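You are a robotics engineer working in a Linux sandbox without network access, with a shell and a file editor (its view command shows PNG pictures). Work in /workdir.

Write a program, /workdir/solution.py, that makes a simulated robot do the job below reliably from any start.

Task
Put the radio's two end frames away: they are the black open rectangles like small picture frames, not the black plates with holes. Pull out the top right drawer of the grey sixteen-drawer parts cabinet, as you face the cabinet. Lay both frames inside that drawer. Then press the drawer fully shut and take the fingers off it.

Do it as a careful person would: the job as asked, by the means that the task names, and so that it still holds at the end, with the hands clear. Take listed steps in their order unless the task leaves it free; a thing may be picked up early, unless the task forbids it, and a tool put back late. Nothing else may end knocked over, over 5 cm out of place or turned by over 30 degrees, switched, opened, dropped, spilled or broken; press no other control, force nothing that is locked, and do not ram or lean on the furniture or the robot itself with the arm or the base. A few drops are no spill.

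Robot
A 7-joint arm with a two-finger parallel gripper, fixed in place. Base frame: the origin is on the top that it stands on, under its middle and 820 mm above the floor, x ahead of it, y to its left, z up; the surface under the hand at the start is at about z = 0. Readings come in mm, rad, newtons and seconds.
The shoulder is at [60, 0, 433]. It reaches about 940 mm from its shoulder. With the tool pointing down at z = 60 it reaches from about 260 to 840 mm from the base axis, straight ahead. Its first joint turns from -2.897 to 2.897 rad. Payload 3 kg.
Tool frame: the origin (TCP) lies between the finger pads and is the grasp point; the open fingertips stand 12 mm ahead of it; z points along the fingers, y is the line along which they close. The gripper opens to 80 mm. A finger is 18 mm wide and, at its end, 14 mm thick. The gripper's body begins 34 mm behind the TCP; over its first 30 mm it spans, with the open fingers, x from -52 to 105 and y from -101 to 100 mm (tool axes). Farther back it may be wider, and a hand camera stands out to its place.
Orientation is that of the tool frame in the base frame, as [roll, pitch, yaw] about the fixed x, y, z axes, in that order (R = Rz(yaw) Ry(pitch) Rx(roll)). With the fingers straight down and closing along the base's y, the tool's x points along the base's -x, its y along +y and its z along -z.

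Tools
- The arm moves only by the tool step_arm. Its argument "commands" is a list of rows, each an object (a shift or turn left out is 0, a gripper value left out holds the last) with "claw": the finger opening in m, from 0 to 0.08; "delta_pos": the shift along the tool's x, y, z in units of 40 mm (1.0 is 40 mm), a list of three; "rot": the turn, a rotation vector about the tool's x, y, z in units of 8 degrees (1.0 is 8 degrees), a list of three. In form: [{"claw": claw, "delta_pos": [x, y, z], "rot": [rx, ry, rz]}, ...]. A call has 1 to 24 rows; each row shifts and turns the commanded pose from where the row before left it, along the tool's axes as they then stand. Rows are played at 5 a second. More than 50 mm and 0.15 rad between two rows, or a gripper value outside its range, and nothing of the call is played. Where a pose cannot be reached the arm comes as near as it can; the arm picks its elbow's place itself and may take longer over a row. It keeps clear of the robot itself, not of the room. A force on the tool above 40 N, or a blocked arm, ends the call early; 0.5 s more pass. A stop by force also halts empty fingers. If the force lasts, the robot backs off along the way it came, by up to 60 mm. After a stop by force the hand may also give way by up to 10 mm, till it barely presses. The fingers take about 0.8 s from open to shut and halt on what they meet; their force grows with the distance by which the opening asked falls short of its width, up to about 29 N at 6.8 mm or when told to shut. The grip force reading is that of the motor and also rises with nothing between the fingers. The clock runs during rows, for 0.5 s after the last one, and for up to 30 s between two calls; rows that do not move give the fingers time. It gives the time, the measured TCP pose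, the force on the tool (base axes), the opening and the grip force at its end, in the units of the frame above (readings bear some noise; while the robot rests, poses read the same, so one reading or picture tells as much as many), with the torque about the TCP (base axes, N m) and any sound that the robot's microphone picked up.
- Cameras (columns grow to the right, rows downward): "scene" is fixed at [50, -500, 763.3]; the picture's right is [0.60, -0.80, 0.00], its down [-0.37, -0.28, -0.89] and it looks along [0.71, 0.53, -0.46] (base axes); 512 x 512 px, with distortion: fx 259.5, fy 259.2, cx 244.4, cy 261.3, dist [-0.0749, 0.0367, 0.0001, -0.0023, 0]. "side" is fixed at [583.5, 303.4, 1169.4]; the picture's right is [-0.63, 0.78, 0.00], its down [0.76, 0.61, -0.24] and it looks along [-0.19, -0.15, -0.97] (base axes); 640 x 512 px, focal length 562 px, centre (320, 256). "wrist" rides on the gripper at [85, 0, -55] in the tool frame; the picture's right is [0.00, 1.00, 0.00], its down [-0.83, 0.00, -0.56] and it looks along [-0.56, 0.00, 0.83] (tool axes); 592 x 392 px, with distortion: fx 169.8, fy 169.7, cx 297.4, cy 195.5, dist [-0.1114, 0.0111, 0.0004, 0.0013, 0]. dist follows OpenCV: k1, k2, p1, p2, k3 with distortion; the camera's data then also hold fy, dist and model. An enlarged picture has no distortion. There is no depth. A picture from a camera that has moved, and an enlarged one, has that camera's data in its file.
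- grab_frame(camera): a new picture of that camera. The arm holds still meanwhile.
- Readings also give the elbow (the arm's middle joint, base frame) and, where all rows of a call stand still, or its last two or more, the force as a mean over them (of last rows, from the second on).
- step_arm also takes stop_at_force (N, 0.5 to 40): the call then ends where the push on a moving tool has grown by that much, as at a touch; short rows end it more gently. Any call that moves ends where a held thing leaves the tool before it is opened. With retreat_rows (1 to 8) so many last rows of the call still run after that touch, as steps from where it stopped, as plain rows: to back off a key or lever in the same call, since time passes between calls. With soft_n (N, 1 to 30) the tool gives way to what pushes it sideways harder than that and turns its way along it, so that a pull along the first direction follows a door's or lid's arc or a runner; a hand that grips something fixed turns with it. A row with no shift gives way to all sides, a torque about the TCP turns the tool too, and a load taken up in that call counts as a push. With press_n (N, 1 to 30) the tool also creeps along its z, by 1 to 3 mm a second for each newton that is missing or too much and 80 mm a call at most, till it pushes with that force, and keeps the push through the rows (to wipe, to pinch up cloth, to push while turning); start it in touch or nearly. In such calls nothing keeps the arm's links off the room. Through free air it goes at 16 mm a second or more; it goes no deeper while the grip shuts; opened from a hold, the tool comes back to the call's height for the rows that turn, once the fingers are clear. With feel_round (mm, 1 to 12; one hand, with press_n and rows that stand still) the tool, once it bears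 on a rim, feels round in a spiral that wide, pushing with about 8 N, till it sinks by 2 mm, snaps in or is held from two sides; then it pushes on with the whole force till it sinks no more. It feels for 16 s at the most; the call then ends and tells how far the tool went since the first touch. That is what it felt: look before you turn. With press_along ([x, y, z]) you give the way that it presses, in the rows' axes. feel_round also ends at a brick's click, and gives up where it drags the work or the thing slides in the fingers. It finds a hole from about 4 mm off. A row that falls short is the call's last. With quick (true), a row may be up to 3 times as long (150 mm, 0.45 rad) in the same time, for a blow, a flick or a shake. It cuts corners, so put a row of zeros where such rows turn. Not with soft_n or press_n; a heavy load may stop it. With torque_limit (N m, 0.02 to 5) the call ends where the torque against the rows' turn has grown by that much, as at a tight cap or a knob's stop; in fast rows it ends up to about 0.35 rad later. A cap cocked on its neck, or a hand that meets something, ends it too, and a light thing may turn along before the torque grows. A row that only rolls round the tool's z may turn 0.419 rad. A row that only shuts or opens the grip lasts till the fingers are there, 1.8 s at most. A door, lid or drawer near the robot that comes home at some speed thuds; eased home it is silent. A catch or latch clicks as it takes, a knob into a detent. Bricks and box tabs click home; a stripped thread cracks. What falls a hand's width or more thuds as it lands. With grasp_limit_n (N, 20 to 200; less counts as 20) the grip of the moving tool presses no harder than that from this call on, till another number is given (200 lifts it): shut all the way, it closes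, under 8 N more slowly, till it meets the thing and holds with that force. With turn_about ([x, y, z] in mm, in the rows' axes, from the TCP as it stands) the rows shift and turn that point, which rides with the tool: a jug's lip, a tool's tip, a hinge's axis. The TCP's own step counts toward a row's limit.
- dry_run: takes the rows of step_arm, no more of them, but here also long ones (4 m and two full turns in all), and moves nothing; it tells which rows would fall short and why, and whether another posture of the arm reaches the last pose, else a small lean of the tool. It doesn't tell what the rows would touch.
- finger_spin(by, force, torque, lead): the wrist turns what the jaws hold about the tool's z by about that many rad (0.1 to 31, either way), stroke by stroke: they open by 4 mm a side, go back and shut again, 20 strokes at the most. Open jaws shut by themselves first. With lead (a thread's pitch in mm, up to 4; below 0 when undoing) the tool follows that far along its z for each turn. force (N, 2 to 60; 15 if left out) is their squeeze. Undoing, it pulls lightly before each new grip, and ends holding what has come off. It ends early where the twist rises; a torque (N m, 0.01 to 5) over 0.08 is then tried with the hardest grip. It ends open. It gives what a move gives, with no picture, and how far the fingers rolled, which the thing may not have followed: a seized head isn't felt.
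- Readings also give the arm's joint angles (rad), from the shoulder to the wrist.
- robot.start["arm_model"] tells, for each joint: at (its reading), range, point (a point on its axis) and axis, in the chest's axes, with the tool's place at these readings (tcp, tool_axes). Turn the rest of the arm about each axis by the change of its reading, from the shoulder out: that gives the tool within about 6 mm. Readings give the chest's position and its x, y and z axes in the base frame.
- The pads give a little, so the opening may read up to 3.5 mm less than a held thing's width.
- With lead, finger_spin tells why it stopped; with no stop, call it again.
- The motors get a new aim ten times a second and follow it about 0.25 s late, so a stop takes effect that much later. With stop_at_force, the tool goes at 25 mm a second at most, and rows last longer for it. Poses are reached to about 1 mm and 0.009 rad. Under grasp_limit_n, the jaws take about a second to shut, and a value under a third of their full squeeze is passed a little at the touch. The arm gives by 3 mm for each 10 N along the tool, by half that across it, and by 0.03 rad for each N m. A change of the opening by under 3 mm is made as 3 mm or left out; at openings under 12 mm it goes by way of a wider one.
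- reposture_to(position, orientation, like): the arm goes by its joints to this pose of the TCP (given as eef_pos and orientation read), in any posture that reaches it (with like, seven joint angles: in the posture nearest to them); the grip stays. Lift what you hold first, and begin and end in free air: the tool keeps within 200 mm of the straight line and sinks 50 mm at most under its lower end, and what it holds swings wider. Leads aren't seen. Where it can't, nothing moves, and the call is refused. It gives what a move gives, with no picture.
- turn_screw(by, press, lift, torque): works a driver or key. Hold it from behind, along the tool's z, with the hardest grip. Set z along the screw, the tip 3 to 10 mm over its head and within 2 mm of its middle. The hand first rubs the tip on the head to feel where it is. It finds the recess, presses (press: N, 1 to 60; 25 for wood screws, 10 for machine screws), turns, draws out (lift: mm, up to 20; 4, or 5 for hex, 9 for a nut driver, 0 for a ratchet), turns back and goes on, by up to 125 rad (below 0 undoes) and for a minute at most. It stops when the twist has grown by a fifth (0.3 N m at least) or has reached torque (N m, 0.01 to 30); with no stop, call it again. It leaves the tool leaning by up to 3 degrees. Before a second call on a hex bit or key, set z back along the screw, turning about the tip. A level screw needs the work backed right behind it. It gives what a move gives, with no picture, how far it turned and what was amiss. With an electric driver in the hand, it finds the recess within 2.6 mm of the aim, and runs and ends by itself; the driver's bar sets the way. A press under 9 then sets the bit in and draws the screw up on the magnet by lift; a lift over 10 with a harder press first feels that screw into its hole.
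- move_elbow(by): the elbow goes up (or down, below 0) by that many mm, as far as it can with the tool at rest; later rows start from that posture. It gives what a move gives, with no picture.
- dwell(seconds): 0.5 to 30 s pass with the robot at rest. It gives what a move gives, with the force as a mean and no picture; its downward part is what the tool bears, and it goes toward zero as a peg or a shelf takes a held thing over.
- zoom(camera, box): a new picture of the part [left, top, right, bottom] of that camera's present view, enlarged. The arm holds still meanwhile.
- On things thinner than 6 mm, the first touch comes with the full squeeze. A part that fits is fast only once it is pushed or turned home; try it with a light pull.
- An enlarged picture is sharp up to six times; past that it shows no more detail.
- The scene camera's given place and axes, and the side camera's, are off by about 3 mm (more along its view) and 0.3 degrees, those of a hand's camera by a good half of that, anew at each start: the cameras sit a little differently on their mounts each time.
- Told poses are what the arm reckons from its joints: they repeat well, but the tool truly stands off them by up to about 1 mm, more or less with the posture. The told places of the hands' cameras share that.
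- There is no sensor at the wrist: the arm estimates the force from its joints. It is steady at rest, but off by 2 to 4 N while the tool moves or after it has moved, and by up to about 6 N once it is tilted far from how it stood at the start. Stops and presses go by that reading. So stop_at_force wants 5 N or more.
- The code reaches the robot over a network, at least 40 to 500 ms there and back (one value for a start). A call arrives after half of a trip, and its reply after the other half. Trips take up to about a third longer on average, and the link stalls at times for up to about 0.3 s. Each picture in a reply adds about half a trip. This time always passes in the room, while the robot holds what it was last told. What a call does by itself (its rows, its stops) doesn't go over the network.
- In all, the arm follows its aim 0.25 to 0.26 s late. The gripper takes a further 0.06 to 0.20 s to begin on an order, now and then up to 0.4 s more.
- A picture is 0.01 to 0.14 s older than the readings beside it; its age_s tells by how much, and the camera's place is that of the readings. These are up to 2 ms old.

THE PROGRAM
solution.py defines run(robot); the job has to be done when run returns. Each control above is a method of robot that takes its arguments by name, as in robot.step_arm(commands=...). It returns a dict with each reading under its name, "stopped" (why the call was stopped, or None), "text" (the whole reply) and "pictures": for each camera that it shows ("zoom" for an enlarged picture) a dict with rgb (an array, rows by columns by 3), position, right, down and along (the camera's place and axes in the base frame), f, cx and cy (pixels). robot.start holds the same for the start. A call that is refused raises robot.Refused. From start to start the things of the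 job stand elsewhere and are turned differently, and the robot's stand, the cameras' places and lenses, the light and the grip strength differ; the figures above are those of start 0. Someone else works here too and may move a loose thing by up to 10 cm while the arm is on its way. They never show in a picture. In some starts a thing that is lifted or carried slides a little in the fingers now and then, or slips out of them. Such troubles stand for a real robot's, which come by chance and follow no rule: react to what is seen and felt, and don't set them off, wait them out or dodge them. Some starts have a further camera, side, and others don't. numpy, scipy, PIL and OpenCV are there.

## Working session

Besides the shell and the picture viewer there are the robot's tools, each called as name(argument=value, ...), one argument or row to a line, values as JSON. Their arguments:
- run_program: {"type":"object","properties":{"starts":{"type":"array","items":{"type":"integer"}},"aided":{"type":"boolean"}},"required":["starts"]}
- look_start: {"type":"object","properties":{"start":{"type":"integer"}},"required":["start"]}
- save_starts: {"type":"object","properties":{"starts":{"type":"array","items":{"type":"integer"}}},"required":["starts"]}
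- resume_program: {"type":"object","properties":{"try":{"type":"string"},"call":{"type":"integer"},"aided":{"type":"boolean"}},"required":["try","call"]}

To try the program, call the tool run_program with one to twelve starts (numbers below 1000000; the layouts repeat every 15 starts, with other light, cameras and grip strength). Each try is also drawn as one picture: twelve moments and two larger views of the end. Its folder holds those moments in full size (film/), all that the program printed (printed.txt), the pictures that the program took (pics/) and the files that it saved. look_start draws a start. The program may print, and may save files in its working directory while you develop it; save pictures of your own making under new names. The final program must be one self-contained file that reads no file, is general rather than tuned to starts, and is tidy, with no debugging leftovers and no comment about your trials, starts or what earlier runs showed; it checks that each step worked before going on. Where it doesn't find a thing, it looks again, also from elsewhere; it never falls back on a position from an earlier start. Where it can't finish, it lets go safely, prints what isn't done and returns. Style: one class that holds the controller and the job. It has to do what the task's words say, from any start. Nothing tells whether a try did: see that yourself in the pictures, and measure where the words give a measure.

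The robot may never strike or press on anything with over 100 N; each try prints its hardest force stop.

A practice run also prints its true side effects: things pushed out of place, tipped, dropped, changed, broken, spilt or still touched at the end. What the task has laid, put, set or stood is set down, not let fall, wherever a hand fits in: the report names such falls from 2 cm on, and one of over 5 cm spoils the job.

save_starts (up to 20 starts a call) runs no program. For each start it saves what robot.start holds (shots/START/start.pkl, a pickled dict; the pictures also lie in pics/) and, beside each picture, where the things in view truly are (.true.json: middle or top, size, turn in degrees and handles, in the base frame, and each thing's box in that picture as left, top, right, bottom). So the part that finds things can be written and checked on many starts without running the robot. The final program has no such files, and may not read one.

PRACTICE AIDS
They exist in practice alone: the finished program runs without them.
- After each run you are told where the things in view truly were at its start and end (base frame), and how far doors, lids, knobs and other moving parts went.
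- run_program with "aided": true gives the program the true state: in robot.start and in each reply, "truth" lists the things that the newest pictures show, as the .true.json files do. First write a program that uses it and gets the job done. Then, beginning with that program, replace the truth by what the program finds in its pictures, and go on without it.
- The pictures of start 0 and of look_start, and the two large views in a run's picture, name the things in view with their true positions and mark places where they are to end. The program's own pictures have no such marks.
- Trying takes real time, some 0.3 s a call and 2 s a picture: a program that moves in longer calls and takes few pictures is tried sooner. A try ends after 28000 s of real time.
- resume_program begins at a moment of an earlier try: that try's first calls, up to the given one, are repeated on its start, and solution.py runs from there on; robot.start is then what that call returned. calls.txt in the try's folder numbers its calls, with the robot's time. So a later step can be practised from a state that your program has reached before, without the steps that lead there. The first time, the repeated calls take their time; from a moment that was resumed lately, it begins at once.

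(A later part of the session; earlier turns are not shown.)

```bash
cd /workdir && wc -l dev/main.py solution.py && cat dev/mk.sh && sed -n 1,420p dev/main.py
```

```text
  1225 dev/main.py
  1298 solution.py
  2523 total
#!/bin/bash
# mk.sh [extra.py]: traced build; extra.py may define class T(Traced)
cd /workdir/dev
(sed '/^def run(robot)/,$d' main.py; cat trace.py; echo 'T=Traced'; [ -n "$1" ] && cat "$1"; printf '\ndef run(robot):\n    T(robot).run()\n') > ../solution.py
python -m py_compile ../solution.py && rm -rf ../__pycache__
"""Puts the radio's two end frames into the top right drawer of the parts cabinet.

Everything is found with the hand camera. Lengths are in mm, angles in rad.
"""
from collections import namedtuple
from itertools import product

import cv2
import numpy as np
from scipy.optimize import least_squares
from scipy.spatial.transform import Rotation

EX, EY, UP = np.eye(3)
FLAT = np.array([1.0, 1.0, 0.0])

# The arm.
SHOULDER = np.array([60.0, 0.0, 0.0])
TWIST_RANGE = (-1.95, 3.3)     # of the hand about the vertical, 0 with its camera to the base
ROW_SHIFT, ROW_TURN = 45.0, 0.14
# The wrist's housing lies behind the TCP, towards the base, and sticks out to the left.
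WRIST_BEHIND, WRIST_INWARD, WRIST_LEFT, WRIST_RADIUS = 207.0, 88.0, 140.0, 55.0
# Postures that lead from behind the camera mast, round its back and over the shoulder.
ROUND_THE_MAST = ((0.7, -1.1, 0.8, 1.7, 0.7, 1.4, 1.2), (1.1, -1.0, 0.9, 1.0, 0.5, 1.7, 1.0),
                  (1.1, -1.0, 0.1, 0.9, 0.0, 2.2, 0.4), (0.9, -0.4, 0.0, 1.4, 0.0, 1.6, 0.0))
SURVEY_RADIUS, SURVEY_HEIGHT, SURVEY_LEAN = 370.0, 500.0, np.radians(15)
HIGH, LOW = 345.0, 150.0       # the empty hand clears the cabinet, and the things on the bench
CARRY = 110.0                  # a held frame just clears the things on the bench
LANE = 5.0                     # it is carried this far in front of the line of the cabinet's front
LANE_END = 275.0               # nearer to the drawer, the wrist has to be above that

# The hand, in tool axes.
CAMERA_AT = np.array([85.0, 0.0, -55.0])
CAMERA_AXES = np.array([[0, 1, 0], [-0.8268, 0, -0.5625], [-0.5625, 0, 0.8268]])
FINGER_ROW, PALM_ROW = 0.21, 0.72   # the slopes at which they begin in the camera's view
FINGERTIP, PALM = 12.0, -34.5
FINGER_HALF, TIP_THICK, MIDDLE_THICK, ROOT_THICK = 9.0, 14.5, 20.0, 26.0
PAD_THICK, PAD_CORNER = 9.4, 10.4
# Its underside, as (least x, greatest x, half length in y, z).
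UNDERSIDE = ((-8, 8, 23, 2), (-11, 11, 30, -8), (-11, 11, 37, -22), (-22, 22, 100, PALM),
             (-30, 30, 103, -44), (-53, -30, 20, -44), (30, 72, 8, -66), (72, 106, 18, -48),
             (-55, 55, 103, -100))
HAND_OUTLINE = np.array([(x, y, z) for low, high, half, z in UNDERSIDE
                         for x in np.linspace(low, high, 5) for y in np.linspace(-half, half, 11)])
HAND_RADIUS = 125.0            # the room that it needs to turn in

# The cabinet: x out of its front, y to the right as one faces it, the origin on the bench
# under the middle of the right column.
COLUMN, ROW = 97.0, 73.0
CABINET_RIGHT, CABINET_LEFT, CABINET_TOP, CABINET_DEPTH = 52.5, -343.5, 299.0, 156.0
DRAWER_HALF, DRAWER_FLOOR, DRAWER_RIM, DRAWER_INNER_FRONT = 43.0, 231.0, 290.0, -2.5
TAB_HALF, TAB_BACK, TAB_FRONT, TAB_LOW, TAB_HIGH = 27.5, 2.0, 17.0, 262.0, 265.0
TAB_LEAN = np.radians(20)      # of the fingers towards the cabinet, at the tab
PULL = 122.0
RIM_SLOPE = (CABINET_TOP - DRAWER_RIM) / PULL   # from the cabinet's top to the open drawer's front

# An end frame: x along it, z out of its upper face. One long bar is wider than the other.
FRAME_THICK, LONG_BAR, END_BAR, CHAMFER = 5.0, 9.4, 7.1, 5.0
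HALF_LENGTH, HALF_WIDTH, SKEW = 42.5, 23.0, 2.0
FRAME_COUNT, ATTEMPTS = 2, 20
SLACK = 1.7                    # how far one may slide in the fingers, and the least grip left
# The shifts and turns, in tool axes, that one makes as the jaws shut, and as it slides in them.
SETTLING, SLIDING = (1, 0.5, 0.1, 0.005, 0.01, 0.02), (0.1, 0.05, 2, 0.002, 0.05, 0.002)
SLIDE = 65.0                   # how far one is drawn out of a corner at a time
RISKY = 40.0                   # the cost of a grasp with which the hand is likely to meet something
SURE = 2.0                     # a likeness above that of anything merely seen

Pose = namedtuple("Pose", "place axes")
Leg = namedtuple("Leg", "places axes step", defaults=(None, ROW_SHIFT))
Frame = namedtuple("Frame", "centre axes length width skew")   # half length, half width
Find = namedtuple("Find", "frame things scraps")                # with what stands and lies round it
# `bar` is the middle of the bar's upper face; the frame lies to that `side` of the tool's y.
Grasp = namedtuple("Grasp", "cost bar axes width side at_end")


class Unfinished(Exception):
    """A step has failed and cannot be made good."""


# ---------------------------------------------------------------- geometry and cameras

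def unit(v):
    return np.asarray(v, float) / np.linalg.norm(v)


def heading(angle):
    return np.array([np.cos(angle), np.sin(angle), 0.0])


def bearing(v):
    return np.arctan2(v[1], v[0])


def turned(rotation_vector):
    return Rotation.from_rotvec(rotation_vector).as_matrix()


def tool_axes(camera_side, lean=0.0):
    """Fingers down, the camera towards `camera_side`, the fingertips leaning away from it."""
    x = unit(camera_side * FLAT)
    return np.column_stack([x, np.cross(-UP, x), -UP]) @ turned(-lean * EY)


def alike(first, second):
    """Whether two poses are all but the same."""
    return (np.linalg.norm(first.place - second.place) < 8
            and first.axes[:, 0] @ second.axes[:, 0] > 0.9)


def twist(place, axes):
    """How far the wrist is turned with the tool there, within the span of its joint."""
    angle = bearing(axes[:, 0]) - bearing(SHOULDER - place)
    lowest = np.mean(TWIST_RANGE) - np.pi
    return (angle - lowest) % (2 * np.pi) + lowest


def twist_fits(place, axes):
    return TWIST_RANGE[0] < twist(place, axes) < TWIST_RANGE[1]


def wrist_outline(place, axes):
    """Points across the left end of the wrist's housing with the tool there."""
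    out = unit((place - SHOULDER) * FLAT)
    end = place - WRIST_BEHIND * axes[:, 2] - WRIST_INWARD * out + WRIST_LEFT * np.cross(UP, out)
    return np.linspace(end - WRIST_RADIUS * out, end + WRIST_RADIUS * out, 5)


def posture_pose(reading, joints):
    """The tool's pose at these joint angles, by the arm model of a reading."""
    model = reading["arm_model"]
    place, axes = np.array(model["tcp"]), np.transpose(model["tool_axes"])
    for k in reversed(range(len(joints))):
        turn = turned((joints[k] - model["at"][k]) * unit(model["axis"][k]))
        place, axes = model["point"][k] + turn @ (place - model["point"][k]), turn @ axes
    return Pose(place + reading["chest position"], Rotation.from_matrix(axes).as_matrix())


def route(start, leg):
    """Poses one row apart along a leg; the hand turns evenly, within the span of its wrist."""
    places = np.array([start.place, *leg.places])
    axes = start.axes if leg.axes is None else leg.axes
    spin = (bearing(places[-1] - SHOULDER) + twist(places[-1], axes)
            - bearing(start.place - SHOULDER) - twist(*start))
    lean = Rotation.from_matrix((turned(spin * UP) @ start.axes).T @ axes).as_rotvec()
    way = np.cumsum([0, *(np.linalg.norm(np.diff(places, axis=0), axis=1) + 1e-6)])
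    count = 1 + int(max(way[-1] / leg.step, (abs(spin) + np.linalg.norm(lean)) / ROW_TURN))
    return [Pose(np.array([np.interp(t * way[-1], way, values) for values in places.T]),
                 turned(t * spin * UP) @ start.axes @ turned(t * lean))
            for t in np.minimum((np.arange(count + 1) + 0.5) / count, 1)]


def round_the_base(start, end):
    """Places on an arc from one place to another."""
    polar = [(bearing(v), np.linalg.norm(v[:2]), v[2]) for v in (start - SHOULDER, end - SHOULDER)]
    return [SHOULDER + radius * heading(azimuth) + z * UP
            for azimuth, radius, z in np.linspace(*polar, 9)[1:]]


def at_height(place, z):
    return place * FLAT + z * UP


def survey_pose(azimuth):
    out = heading(np.radians(azimuth))
    return Pose(SHOULDER + SURVEY_RADIUS * out + SURVEY_HEIGHT * UP, tool_axes(-out, SURVEY_LEAN))


def grid(centre, half, pitch, ex=EX):
    """Points of a level square; columns run along ex, rows to the left of it."""
    steps = np.arange(-round(half / pitch), round(half / pitch) + 1) * pitch
    return centre + steps[None, :, None] * ex + steps[:, None, None] * np.cross(UP, ex)


def make_view(picture, shift, gap=np.inf):
    """A picture with its camera, moved by `shift` along its own axes, and the fingers' gap."""
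    axes = np.array([picture["right"], picture["down"], picture["along"]], float)
    grey = np.asarray(picture["rgb"], np.float32).mean(axis=2)
    return {"eye": np.asarray(picture["position"], float) + shift @ axes, "axes": axes,
            "f": picture["f"], "fy": picture.get("fy", picture["f"]),
            "centre": (picture["cx"], picture["cy"]), "dist": picture.get("dist"),
            "grey": grey, "log": np.log(grey + 8.0), "gap": gap}


def project(view, points):
    """Pixel columns and rows of points, and which of them the picture shows."""
    local = (points - view["eye"]) @ view["axes"].T
    depth = np.maximum(local[..., 2], 1e-3)
    x, y = np.clip(local[..., 0] / depth, -3, 3), np.clip(local[..., 1] / depth, -3, 3)
    finger_span = 0.2 + view["gap"] / 170 + np.maximum(0.6 * y - 0.25, 0)
    fingers = (y > FINGER_ROW) & (np.abs(x) < finger_span)
    seen = (local[..., 2] > 1) & ~fingers & (y < PALM_ROW) & (x * x + y * y < 6)
    if view["dist"] is not None:
        k1, k2, p1, p2 = view["dist"][:4]
        r = x * x + y * y
        gain = 1 + k1 * r + k2 * r * r
        x, y = (x * gain + 2 * p1 * x * y + p2 * (r + 2 * x * x),
                y * gain + 2 * p2 * x * y + p1 * (r + 2 * y * y))
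    u, v = view["centre"][0] + view["f"] * x - 0.5, view["centre"][1] + view["fy"] * y - 0.5
    rows, columns = view["grey"].shape
    return u, v, seen & (u > 1) & (v > 1) & (u < columns - 2) & (v < rows - 2)


def sample(image, u, v):
    return cv2.remap(image, u.astype(np.float32), v.astype(np.float32), cv2.INTER_LINEAR,
                     borderMode=cv2.BORDER_REPLICATE)


def shades(view, points):
    """The logarithm of the brightness at a grid of points, and which of them are seen."""
    u, v, seen = project(view, points)
    return sample(view["log"], u, v), seen


# ---------------------------------------------------------------- fitting shapes to edges

def edge_points(edges, spacing):
    """Points along edges (from, to, way to the lighter side or 0), with tangents and ways."""
    points, tangents, ways = [], [], []
    for a, b, way in edges:
        a, b = np.asarray(a, float), np.asarray(b, float)
        count = max(2, int(np.linalg.norm(b - a) / spacing))
        points.append(np.linspace(a, b, count))
        tangents.append(np.tile(unit(b - a), (count, 1)))
        ways.append(np.tile(np.zeros(3) + way, (count, 1)))
    return np.vstack(points), np.vstack(tangents), np.vstack(ways)


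def match_edges(view, points, tangents, ways, reach, contrast):
    """Looks within `reach` across each edge point for the step in brightness there."""
    u, v, seen = project(view, points)
    at = np.column_stack([u, v])
    along = np.column_stack(project(view, points + tangents)[:2]) - at
    along /= np.linalg.norm(along, axis=1, keepdims=True) + 1e-9
    across = along[:, ::-1] * [1, -1]
    side = np.sum((np.column_stack(project(view, points + ways)[:2]) - at) * across, axis=1)
    across[side < 0] *= -1
    scale = view["f"] / np.median(np.linalg.norm(points - view["eye"], axis=1))
    span = max(2.0, reach * scale)
    offsets = np.arange(-span - 1, span + 1.01, 0.5)
    line = at[:, None] + offsets[None, :, None] * across[:, None]
    profile = np.mean([sample(view["grey"], *np.moveaxis(line + k * along[:, None], 2, 0))
                       for k in (-2, -1, 0, 1, 2)], axis=0)
    rise = profile[:, 4:] - profile[:, :-4]
    rise = np.where(ways.any(axis=1)[:, None], rise, np.abs(rise))
    rows = np.arange(len(points))
    peak = 1 + np.argmax(rise[:, 1:-1], axis=1)
    before, best, after = rise[rows, peak - 1], rise[rows, peak], rise[rows, peak + 1]
    nudge = np.clip((after - before) / np.maximum(2 * (2 * best - before - after), 1e-6), -1, 1)
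    found = at + (offsets[peak + 2] + 0.5 * nudge)[:, None] * across
    strong = seen & (best > contrast * (profile[rows, peak + 2] + 8))
    return found, across / scale, strong, seen


def fit_edges(views, model, guess, spread, reaches, contrast):
    """Fits model(values, view) -> (points, tangents, ways) to the edges in the views.

    `spread` tells how far each value may stray from its guess. Gives the values and the
    share of the visible model points that have an edge right on them.
    """
    guess, spread = np.asarray(guess, float), np.asarray(spread, float)
    values = guess.copy()

    def gaps(trial):
        parts = []
        for view, (found, across, strong, _) in zip(views, matches):
            at = np.column_stack(project(view, model(trial, view)[0])[:2])
            parts.append(np.sum((at - found) * across, axis=1)[strong])
        return np.concatenate(parts)

    def residuals(trial, reach):
        gap = gaps(trial) / (reach / 4)
        return np.concatenate([np.sign(gap) * np.sqrt(np.log1p(gap * gap)),
                               (trial - guess) / spread])

    for reach in reaches:
        matches = [match_edges(view, *model(values, view), reach, contrast) for view in views]
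        values = least_squares(residuals, values, x_scale=spread, max_nfev=15, args=(reach,)).x
    visible = sum(match[3].sum() for match in matches)
    return values, np.sum(np.abs(gaps(values)) < reaches[-1] / 2) / max(visible, 20)


def fit_camera_shift(picture, gap):
    """How far the hand camera sits off its told place, from the finger pads in its view."""
    view = dict(make_view(picture, np.zeros(3), -np.inf), eye=CAMERA_AT, axes=CAMERA_AXES)
    edges = []
    for side in (-1, 1):
        inner, outer = side * (gap / 2 + 2), side * (gap / 2 + PAD_THICK)
        edges += [((FINGER_HALF, outer, -3), (FINGER_HALF, outer, 7), side * EY),
                  ((FINGER_HALF, inner, PAD_CORNER), (FINGER_HALF, outer - side, PAD_CORNER), UP)]
    points, tangents, ways = edge_points(edges, 0.5)
    return fit_edges([view], lambda shift, _: (points - shift @ CAMERA_AXES, tangents, ways),
                     np.zeros(3), [3, 3, 3], (6, 3, 1.2), 0.15)


# ---------------------------------------------------------------- the cabinet

def outline_edges():
    """The level edges of the cabinet's top and shelves."""
    back, top = -CABINET_DEPTH, CABINET_TOP
    edges = [((x, CABINET_LEFT, z), (x, CABINET_RIGHT, z), 0)
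             for x, z in [(back, top), (0, top)] + [(0, 5 + k * ROW) for k in range(4)]]
    return edges + [((0, y, top), (back, y, top), 0) for y in (CABINET_LEFT, CABINET_RIGHT)]


def tab_edges(y=0.0, drop=0.0):
    """The outline of a drawer's tab, which looks lighter than what is round it."""
    low, high = TAB_LOW - drop, TAB_HIGH - drop
    edges = [((TAB_BACK, y - 22, high), (TAB_BACK, y + 22, high), EX),
             ((TAB_FRONT, y - 22, low), (TAB_FRONT, y + 22, low), -EX)]
    for side in (-1, 1):
        at, middle = y + side * TAB_HALF, (low + high) / 2
        edges.append(((TAB_BACK + 3, at, middle), (TAB_FRONT - 2, at, middle), -side * EY))
    return edges


def front_edges(columns, rows):
    """The edges of drawer fronts and their tabs, counted from the top right."""
    edges = []
    for y in -COLUMN * np.array(columns):
        for drop in ROW * np.array(rows):
            low, high = DRAWER_FLOOR - drop + 6, DRAWER_RIM - drop - 6
            edges += tab_edges(y, drop)
            edges += [((0, y + side * DRAWER_HALF, low), (0, y + side * DRAWER_HALF, high),
                       -side * EY) for side in (-1, 1)]
    return edges


def fit_cabinet(views, edges, pose, spread, reaches, spacing=4.0):
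    """Fits the pose (x, y, z, yaw) of cabinet edges; gives it with the share of them found."""
    points, tangents, ways = edge_points(edges, spacing)

    def model(values, _):
        turn = turned(values[3] * UP).T
        return points @ turn + values[:3], tangents @ turn, ways @ turn

    return fit_edges(views, model, pose, spread, reaches, 0.04)


def edge_maps(views, floor, heights):
    """Over a floor grid: the way that level edges run at each height, and upright edges."""
    level = {z: np.zeros(floor.shape[:2], np.complex64) for z in heights}
    upright = np.zeros(floor.shape[:2], np.float32)
    upright_heights = np.arange(25, CABINET_TOP - 20, 25)
    for view in views:
        slope_v, slope_u = np.gradient(cv2.GaussianBlur(view["log"], (0, 0), 1.0))
        for z in [*heights, *upright_heights]:
            u, v, seen = project(view, floor + z * UP)
            slope = sample(slope_u, u, v) + 1j * sample(slope_v, u, v)
            weight = seen * np.abs(slope) ** 2 / (np.abs(slope) ** 2 + 0.02 ** 2)
            if z in level:
                (u_y, u_x), (v_y, v_x) = np.gradient(u), np.gradient(v)
                normal = slope.real * (u_x + 1j * u_y) + slope.imag * (v_x + 1j * v_y)
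                level[z] += weight * np.exp(2j * np.angle(normal))
            else:
                u_up, v_up, _ = project(view, floor + (z + 1) * UP)
                angle = np.angle(slope * (u_up - u - 1j * (v_up - v)))
                upright -= weight * np.cos(2 * angle) / len(upright_heights)
    return level, cv2.GaussianBlur(upright, (0, 0), 0.8)


def find_cabinet(views):
    """The cabinet's pose, searched for all round the robot, and the share of its edges found."""
    pitch, outline = 5.0, outline_edges()
    floor = grid(np.zeros(3), 1200, pitch)
    level, upright = edge_maps(views, floor, {a[2] for a, _, _ in outline})
    size, middle = floor.shape[:2], floor.shape[0] // 2
    faces_robot = (np.linalg.norm(floor, axis=2) < 1000) & (floor[..., 0] < -250)

    def at(image, x, y):
        return np.roll(image, (-round(y / pitch), -round(x / pitch)), axis=(0, 1))

    peaks = []
    for yaw in np.radians(np.arange(0, 360, 2.0)):
        turn = cv2.getRotationMatrix2D((middle, middle), np.degrees(yaw), 1)
        lines = {z: cv2.warpAffine((ways * np.exp(-2j * yaw)).real.astype(np.float32), turn, size)
                 for z, ways in level.items()}
        posts = cv2.warpAffine(upright, turn, size)
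        score = sum(at(posts, 0, COLUMN / 2 - k * COLUMN) for k in range(5))
        for a, b, _ in outline:
            length = np.abs(np.subtract(a, b)[:2] / pitch).astype(int) | 1
            line = cv2.blur(lines[a[2]], tuple(length.tolist()))
            score += (1 if a[0] == b[0] else -1) * at(line, (a[0] + b[0]) / 2, (a[1] + b[1]) / 2)
        score[~faces_robot] = -np.inf
        for _ in range(2):
            row, column = np.unravel_index(np.argmax(score), size)
            peaks.append((score[row, column], [*turned(yaw * UP) @ floor[row, column], yaw]))
            score[max(row - 9, 0):row + 10, max(column - 9, 0):column + 10] = -np.inf
    poses = []
    for _, pose in sorted(peaks, key=lambda peak: -peak[0]):
        if all(np.linalg.norm(np.subtract(pose, other)[:2]) > 45 for other in poses):
            poses.append(pose)
    edges = outline + front_edges(range(4), range(4))
    return max((fit_cabinet(views, edges, pose, [15, 15, 2, 0.05], (14, 8, 5))
                for pose in poses[:10]), key=lambda fit: fit[1])


# ---------------------------------------------------------------- the frames

def spot_frames(view, centre, half, pitch=1.5):
    """Dark open rectangles on the level square round `centre`, as (score, centre, yaw)."""
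    points = grid(centre, half, pitch)
    size, middle, pad = points.shape[0], points.shape[0] // 2, round(52 / pitch)
    top, seen = shades(view, points)
    usable = cv2.erode(seen.astype(np.uint8), np.ones((pad, pad), np.uint8))

    def at(image, x, y):
        row, column = pad + round(y / pitch), pad + round(x / pitch)
        return image[row:row + size, column:column + size]

    peaks = []
    for yaw in np.radians(np.arange(0, 180, 5.0)):
        turn = cv2.getRotationMatrix2D((middle, middle), np.degrees(yaw), 1)
        image = cv2.warpAffine(top, turn, (size, size), borderMode=cv2.BORDER_REPLICATE)
        along, across = (np.pad(cv2.blur(image, (round(x / pitch) | 1, round(y / pitch) | 1)),
                                pad, mode="edge") for x, y in ((19, 4), (4, 19)))
        strips = [[at(along, x, side * y) for y in (19, 6, 29)]
                  for side in (-1, 1) for x in (-21, 0, 21)]
        strips += [[at(across, side * x, 0) for x in (39, 27, 49)] for side in (-1, 1)]
        inner = np.clip([inside - bar for bar, inside, _ in strips], -0.5, 0.5)
        outer = np.clip([outside - bar for bar, _, outside in strips], -0.5, 0.5)
        score = (inner.mean(axis=0) + outer.mean(axis=0) + np.sort(inner, axis=0)[1]) / 1.5
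```

```bash
cd /workdir && sed -n 420,830p dev/main.py
```

```text
        score = (inner.mean(axis=0) + outer.mean(axis=0) + np.sort(inner, axis=0)[1]) / 1.5
        score[cv2.warpAffine(usable, turn, (size, size), flags=cv2.INTER_NEAREST) == 0] = -1
        tips = (score == cv2.dilate(score, np.ones((9, 9), np.uint8))) & (score > 0.45)
        for row, column in np.argwhere(tips):
            offset = turned(yaw * UP) @ np.array([column - middle, row - middle, 0]) * pitch
            peaks.append((float(score[row, column]), centre + offset, yaw))
    found = []
    for peak in sorted(peaks, key=lambda peak: -peak[0]):
        if all(np.linalg.norm(peak[1] - other[1]) > 25 for other in found):
            found.append(peak)
    return found


def frame_edges(frame, view):
    """The outline that a frame shows to a view: a wall facing the camera ends at its foot."""
    eye = (view["eye"] - frame.centre) @ frame.axes
    points, tangents, ways = [], [], []
    for side in (-1, 1):
        for way, along, distance, span in (
                (side * EY, EX, frame.width, 36),
                (-side * EY, EX, LONG_BAR - frame.width - side * frame.skew, 27),
                (side * EX, EY, frame.length, 16),
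                (-side * EX, EY, END_BAR - frame.length, 7)):
            foot = -FRAME_THICK * (eye @ way > distance)
            steps = np.linspace(-span, span, span // 2 + 4)
            points.append(way * distance + foot * UP + steps[:, None] * along)
            tangents.append(np.tile(along, (len(steps), 1)))
            ways.append(np.tile(way, (len(steps), 1)))
    points, tangents, ways = (np.vstack(part) @ frame.axes.T for part in (points, tangents, ways))
    return points + frame.centre, tangents, ways


def level_frame(centre, yaw):
    return Frame(centre, turned(yaw * UP), HALF_LENGTH, HALF_WIDTH, 0.0)


def seen_from(pose, frame):
    """A frame in the tool axes of a pose."""
    place, axes = pose
    return frame._replace(centre=(frame.centre - place) @ axes, axes=axes.T @ frame.axes)


def pinch_depth(held):
    """Where the upper face of a frame, given in tool axes, crosses the tool's z axis."""
    return held.centre @ held.axes[:, 2] / held.axes[2, 2]


def fit_frame(views, guess, reaches, rise, tilt, size):
    """Fits a frame near a guess; its height, tilt and size may stray by about so much."""
    def frame(values):
        return Frame(guess.centre + values[:3], guess.axes @ turned(values[3:6]),
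                     *(np.array(guess[2:]) + values[6:]))

    spread = [6, 6, rise, tilt, tilt, 0.15, 0.5 * size, size, 2 * size]
    values, share = fit_edges(views, lambda trial, view: frame_edges(frame(trial), view),
                              np.zeros(9), spread, reaches, 0.15)
    return frame(values), share


def fit_held(view, held, spread):
    """Fits a frame in the fingers, all in tool axes; it shifts, and turns about the pinch."""
    pinch = pinch_depth(held) * UP

    def frame(values):
        turn = turned(values[3:])
        return held._replace(centre=pinch + values[:3] + turn @ (held.centre - pinch),
                             axes=turn @ held.axes)

    values, share = fit_edges([view], lambda trial, _: frame_edges(frame(trial), view),
                              np.zeros(6), spread, (5, 2.5, 1.2), 0.15)
    return frame(values), share


def flaws(frame, view):
    """How far a fitted frame is from an evenly black one with something lighter showing through."""
    def shades_at(xs, ys):
        x, y = np.meshgrid(xs, ys)
        return shades(view, frame.centre + np.dstack([x, y, 0 * x]) @ frame.axes.T)[0]

    along, both = np.linspace(-34, 34, 16), np.array([-1, 1])
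    bars = np.append(shades_at(along, both * (frame.width - 4)),
                     shades_at(both * (frame.length - END_BAR / 2), along / 2))
    opening = shades_at(0.8 * along, np.linspace(-7, 7, 4) + frame.skew)
    black = np.median(bars)
    excess = np.array([0.6 - (np.median(view["log"]) - black),
                       np.percentile(bars, 90) - black - 0.3,
                       0.4 - np.mean(opening > black + 0.4),
                       abs(abs(frame.skew) - SKEW) - 0.7, abs(frame.width - HALF_WIDTH) - 1.4])
    return np.maximum(excess, 0) @ [1.0, 0.5, 1.0, 0.1, 0.1]


def best_frame(views, place):
    """The likeliest frame near a place, lying flat or aslant on something, or None."""
    ranked = []
    for height in (5, 25, 48):
        for _, spot, yaw in spot_frames(views[-1], at_height(place, height), 170)[:3]:
            frame, share = fit_frame(views, level_frame(spot, yaw), (9, 5, 3, 1.5), 12, 0.15, 1)
            likeness = share - flaws(frame, views[-1])
            if likeness > 0.5:
                ranked.append((likeness - np.linalg.norm(frame.centre - place) / 500, frame))
    return max(ranked, key=lambda entry: entry[0])[1] if ranked else None


def stereo_heights(first, second, centre, half, cell):
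    """The height of what stands on each cell of a square, from two views; nan if not seen."""
    base = (second["eye"] - first["eye"]) * FLAT
    points = grid(centre, half + 90, 1.0, unit(base))
    images = [shades(view, points) for view in (first, second)]
    matcher = cv2.StereoSGBM_create(-16, 80, 5, 200, 1600, 1, 0, 8, 40, 2, cv2.STEREO_SGBM_MODE_HH)
    slip = matcher.compute(*(np.uint8(np.clip((top - 2.3) * 75, 0, 255) * seen)
                             for top, seen in images)) / 16
    good = (slip > -16) & cv2.erode(np.uint8(images[0][1]), np.ones((7, 7))).astype(bool)
    nearer = slip[good] / (np.linalg.norm(base) + slip[good])
    cloud = points[good] + (first["eye"] - points[good]) * nearer[:, None]
    size = 2 * round(half / cell) + 1
    cells = np.round((cloud - centre)[:, :2] / cell).astype(int) + size // 2
    inside = ((cells >= 0) & (cells < size)).all(axis=1)
    heights = np.full((size, size), np.nan, np.float32)
    np.fmax.at(heights, (cells[inside, 1], cells[inside, 0]), cloud[inside, 2])
    return heights


def standing_things(views, centre, half=140, cell=2.0):
    """Points on the tops of the things round `centre`, from three views in an L.

    Gives those that both pairs of views show, and those that either shows: a pair misses
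    the edge of a clear thing where that runs along its base line.
    """
    pairs = [stereo_heights(view, views[1], centre, half, cell) for view in views[::2]]
    floor, things = grid(centre * FLAT, half, cell), []
    for heights in (np.fmin(*pairs), np.fmax(*pairs)):
        heights = cv2.medianBlur(np.nan_to_num(heights, nan=centre[2]), 3)
        things.append((floor + heights[..., None] * UP)[heights > centre[2] + 8])
    return things


def litter(frame, view, pitch=0.5, margin=2.0):
    """Points in and round a frame at which a lead, a screw or the like lies."""
    local = grid(-FRAME_THICK * UP, 75, pitch)
    points = frame.centre + local @ frame.axes.T
    top, seen = shades(view, points)
    top = cv2.GaussianBlur(top, (0, 0), 1.0)
    bars = np.zeros(top.shape, bool)
    eye = (view["eye"] - frame.centre) @ frame.axes
    for rise in (0, FRAME_THICK):
        x, y, _ = np.moveaxis(local + (eye - local) * rise / (eye[2] + FRAME_THICK), 2, 0)
        to_end = frame.length - END_BAR - np.abs(x)
        to_side = frame.width - LONG_BAR - np.abs(y - frame.skew)
        opening = (np.minimum(to_end, to_side) > margin) & (to_end + to_side > CHAMFER + 2 * margin)
        bars |= (np.abs(x) < frame.length + margin) & (np.abs(y) < frame.width + margin) & ~opening
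    top -= np.median(top[seen & ~bars])
    top[bars] = 0
    ground = (cv2.medianBlur(np.uint8(np.clip(top * 80 + 128, 0, 255)), 41) - 128.0) / 80
    return points[seen & ~bars & ((top - ground < -0.55) | (top - ground > 0.45) | (top < -0.85))]


def clearance(tcp, axes, points, margin):
    """How far the hand's underside, widened by a margin, stays above all but a few points."""
    x, y, z = ((points - tcp) @ axes).T
    gaps = np.full(len(points), np.inf)
    for low, high, half, underside in UNDERSIDE:
        under = (x > low - margin) & (x < high + margin) & (np.abs(y) < half + margin)
        gaps[under] = np.minimum(gaps[under], z[under] - underside)
    return np.sort(np.append(gaps, np.full(6, 50.0)))[5]


def crowding(tcp, axes, things):
    """The cost of having the hand there among the things that stand on the bench."""
    cost = 0
    for trust, points in zip((0.6, 0.4), things):
        room, wide_room = (clearance(tcp, axes, points, margin) for margin in (3, 16))
        cost += trust * (0.1 * max(0, 20 - room) + 2 * np.clip(2 - room, 0, 25)
                         + 0.6 * np.clip(2 - wide_room, 0, 12))
    return cost


def jaw_opening(bar_width):
    return bar_width + 9.0


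def plan_grasps(frame, things, scraps):
    """Ways to pinch one bar of a frame, one finger in its opening."""
    sites = [(x * EX + (side * (frame.width - LONG_BAR / 2) + frame.skew / 2) * EY, EX,
              LONG_BAR - side * frame.skew, 0.05 * abs(x) + 0.3 * side * frame.skew)
             for side in (-1, 1) for x in range(-15, 16, 5)]
    sites += [(side * (frame.length - END_BAR / 2) * EX + 0.4 * frame.skew * EY, EY, END_BAR, 14.0)
              for side in (-1, 1)]
    down, slant = -frame.axes[:, 2], np.degrees(np.arccos(min(frame.axes[2, 2], 1)))
    grasps = []
    for (place, along, width, cost), turn in product(sites, (-1, 1)):
        bar, way = frame.centre + frame.axes @ place, turn * frame.axes @ along
        square_on = np.column_stack([way, np.cross(down, way), down])
        for axes, misfit, sensible in ((square_on, 0, slant > 7),
                                       (tool_axes(way), 2 * max(0, slant - 7), slant < 20)):
            if not (sensible and twist_fits(bar, axes)):
                continue
            x, y, _ = np.abs((scraps - bar) @ axes).T
            finger_reach = jaw_opening(width) / 2 + TIP_THICK
            in_the_way = np.sum((x < FINGER_HALF + 2) & (y < finger_reach + 2))
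            tcp = bar + axes[:, 2] * (FRAME_THICK - FINGERTIP)
            risk = misfit + min(in_the_way / 3, 25) + crowding(tcp, axes, things)
            grasps.append(Grasp(cost + 0.8 * abs(twist(bar, axes)) + risk, bar, axes, width,
                                np.sign((frame.centre - bar) @ axes[:, 1]), along is EY))
    return grasps


def corner_touches(frame):
    """Poses that set the shut fingertips on a corner of a frame, upright or leaning."""
    for x, y, yaw, lean in product((-1, 1), (-1, 1), range(0, 360, 15), (0, TAB_LEAN)):
        corner = frame.centre + frame.axes @ [x * (frame.length - 4), y * (frame.width - 4), 0]
        axes = tool_axes(heading(np.radians(yaw)), lean)
        yield Pose(corner - axes @ [FINGER_HALF * (lean > 0), 0, FINGERTIP], axes)


# ---------------------------------------------------------------- the controller and the job

class FrameStower:
    def __init__(self, robot):
        self.robot = robot
        self.read(robot.start)
        self.aim = self.tool       # the commanded pose, from which rows go on
        self.camera_shift = np.zeros(3)
        self.lens = make_view(robot.start["pictures"]["wrist"], self.camera_shift)
        self.cabinet = None        # x, y, z, yaw
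        self.opening = 0.0
        self.drawer_floor = None   # how the floor of the open drawer looked last
        self.sightings = []        # (likeness, place) of what may be frames, the best first
        self.failed_grasps = []    # (bar, axes)
        self.slides = []           # (where the frame lay, the pose that touched it)
        self.out_of_reach = []     # where frames lie that the hand has no room for
        self.free_places = []      # (cost, Find) of where frames were taken from
        self.held = None           # the frame in the fingers, in tool axes
        self.stowed = 0

    # ---- moving

    def read(self, reply):
        self.tool = Pose(np.array(reply["eef_pos"], float),
                         Rotation.from_euler("xyz", reply["orientation"]).as_matrix())
        self.gap = reply["finger_gap"]
        return reply["stopped"]

    def arrived(self, reply, pose):
        reached = not self.read(reply) and np.linalg.norm(self.tool.place - pose.place) < 6
        self.aim = pose if reached else self.tool
        return reached

    def move(self, *legs, **options):
        """Plays the rows for these legs. Tells whether their end was reached without a stop."""
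        path = [self.aim]
        for leg in legs:
            path += route(path[-1], leg)
        for first in range(0, len(path) - 1, 24):
            part, rows = path[first:first + 25], []
            for (place, axes), (next_place, next_axes) in zip(part, part[1:]):
                turn = Rotation.from_matrix(axes.T @ next_axes).as_rotvec(degrees=True)
                rows.append({"delta_pos": ((next_place - place) @ axes / 40).tolist(),
                             "rot": (turn / 8).tolist()})
            if not self.arrived(self.robot.step_arm(commands=rows, **options), part[-1]):
                return False
        return True

    def line(self, place, axes=None, step=35.0, **options):
        return self.move(Leg([place], axes, step), **options)

    def ease_to(self, place, creep, force=7):
        """Goes to a place, the last `creep` mm very slowly. Tells whether nothing was touched."""
        way = place - self.aim.place
        near = place - creep * unit(way)
        return ((np.linalg.norm(way) < creep + 1 or self.line(near, step=5, stop_at_force=force))
                and self.line(place, step=1, stop_at_force=force))

    def rise_to(self, z):
        return self.aim.place[2] > z - 1 or self.line(at_height(self.aim.place, z))

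    def reposture(self, pose, like=None):
        """Goes to a pose by the joints; if no posture is given, with the elbow straight up."""
        if like is None:
            like = [bearing(pose.place - SHOULDER), -0.4, 0, 2.3, 0, 1.0, -twist(*pose)]
        angles = Rotation.from_matrix(pose.axes).as_euler("xyz")
        try:
            return self.arrived(self.robot.reposture_to(
                position=pose.place.tolist(), orientation=angles.tolist(),
                like=[float(angle) for angle in like]), pose)
        except self.robot.Refused:
            return False

    def leave_start_posture(self):
        """Goes to the first survey pose, the long way if the forearm is behind the camera mast."""
        if not self.reposture(survey_pose(45)):
            for joints in ROUND_THE_MAST:
                if not self.reposture(posture_pose(self.robot.start, joints), like=joints):
                    break
            self.reposture(survey_pose(45))

    def travel(self, place, axes):
        """Takes the empty hand to a pose: up, across at a safe height, and down."""
        passed = [self.aim.place, *round_the_base(self.aim.place, place)]
        safe = HIGH if any(self.near_cabinet(point) for point in passed) else LOW
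        self.rise_to(safe)
        above = at_height(place, max(place[2], safe))
        if not self.move(Leg(round_the_base(self.aim.place, above), axes)):
            self.rise_to(HIGH + 60)
            if not self.reposture(Pose(at_height(place, max(place[2], HIGH + 60)), axes)):
                return False
        elif place[2] < LOW and self.in_cabinet_axes(place)[1] < LANE_END:
            self.reposture(self.aim)   # turning the hand may have swung the wrist over the drawer
        return np.linalg.norm(self.aim.place - place) < 0.5 or self.line(place, axes)

    def go(self, place, axes):
        if not self.travel(place, axes):
            raise Unfinished("the hand could not get to where it had to")

    def set_jaws(self, opening):
        if self.read(self.robot.step_arm(commands=[{"claw": float(opening) / 1000}])):
            self.aim = self.tool

    def holds(self, width):
        return width - 3.5 < self.gap < width + 2

    # ---- looking

    def picture_of(self, points):
        """The part of the hand camera's view that holds these points, enlarged."""
        lens = dict(self.lens, eye=CAMERA_AT, axes=CAMERA_AXES)
        u, v, _ = project(lens, (points.reshape(-1, 3) - self.tool.place) @ self.tool.axes)
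        rows, columns = lens["grey"].shape
        left, top = int(np.clip(u.min(), 0, columns - 40)), int(np.clip(v.min(), 0, rows - 40))
        right = int(np.clip(u.max(), left + 40, columns))
        bottom = int(np.clip(v.max(), top + 40, rows))
        return self.robot.zoom(camera="wrist", box=[left, top, right, bottom])["pictures"]["zoom"]

    def look(self, centre, half):
        """The hand camera's view of the level square round `centre`."""
        square = grid(centre, half, half, unit(self.tool.axes[:, 0] * FLAT))
        return make_view(self.picture_of(square), self.camera_shift, self.gap)

    def calibrate(self):
        """Finds where the hand camera truly sits, if the fingers are seen clearly."""
        pads = np.array([(x, y, z) for x in (-20, 25) for y in (-62, 62) for z in (-8, 22)])
        picture = self.picture_of(self.tool.place + pads @ self.tool.axes.T)
        shift, share = fit_camera_shift(picture, self.gap)
        if share > 0.85:
            self.camera_shift = shift

    def survey_from(self, azimuth):
        """Looks over the bench from high up, and notes what looks like a frame."""
        self.go(*survey_pose(azimuth))
        if not self.camera_shift.any() and self.gap > 70:
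            self.calibrate()
        centre = SHOULDER + 500 * heading(np.radians(azimuth)) + FRAME_THICK * UP
        view = self.look(centre, 260)
        for height in (0, 22, 45):
            for _, spot, yaw in spot_frames(view, centre + height * UP, 400)[:6]:
                frame, share = fit_frame([view], level_frame(spot, yaw), (6, 4, 2.5), 0.5, 0.05, 1)
                if share - flaws(frame, view) > 0.5:
                    self.note(frame.centre, share - flaws(frame, view))

    def note(self, place, likeness):
        """Adds a sighting; of those at one place the best is kept."""
        ranked = sorted(self.sightings + [(likeness, place)], key=lambda sighting: -sighting[0])
        self.sightings = []
        for sighting in ranked:
            if all(np.linalg.norm((sighting[1] - other)[:2]) > 45 for _, other in self.sightings):
                self.sightings.append(sighting)

    # ---- the cabinet

    def cabinet_point(self, x, y, z):
        return self.cabinet[:3] + turned(self.cabinet[3] * UP) @ np.array([x, y, z])

    def in_cabinet_axes(self, points):
        return (points - self.cabinet[:3]) @ turned(self.cabinet[3] * UP)

    def near_cabinet(self, place):
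        if self.cabinet is None:
            return False
        x, y, _ = self.in_cabinet_axes(place)
        return x < PULL + TAB_FRONT + HAND_RADIUS and y < CABINET_RIGHT + HAND_RADIUS

    def facing_cabinet(self, lean=0.0):
        return tool_axes(heading(self.cabinet[3]), lean)

    def locate_cabinet(self):
        self.set_jaws(80)
        self.leave_start_posture()
        views = []
        for azimuths in ((45, 5, 85), (105, 65, 25, -15, -50)):
            for azimuth in azimuths:
                self.survey_from(azimuth)
                picture = self.robot.grab_frame(camera="wrist")["pictures"]["wrist"]
                views.append(make_view(picture, self.camera_shift))
            pose, share = find_cabinet(views)
            if share > 0.38 and self.measure_cabinet(pose):
                return
            self.rise_to(HIGH)
            self.cabinet = None
        raise Unfinished("the parts cabinet was not found")

    def measure_cabinet(self, pose):
        """Measures the pose from near by, and makes sure that this is the right column."""
        for _ in range(3):
            self.cabinet, views = pose, []
            for x, y, z in ((85, -85, 385), (85, 10, 350)):
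                if not self.travel(self.cabinet_point(x, y, z), self.facing_cabinet(TAB_LEAN)):
                    return False
                views.append(self.look(self.cabinet_point(0, y / 2 - 10, 240), 115))
            pose, share = fit_cabinet(views, front_edges(range(3), range(2)), pose,
                                      [8, 8, 3, 0.03], (10, 5, 2.5))
            beyond, own = (fit_cabinet(views[1:], front_edges([column], range(2)), pose,
                                       [0.1, 0.1, 0.1, 0.001], (4,))[1] for column in (-1, 0))
```

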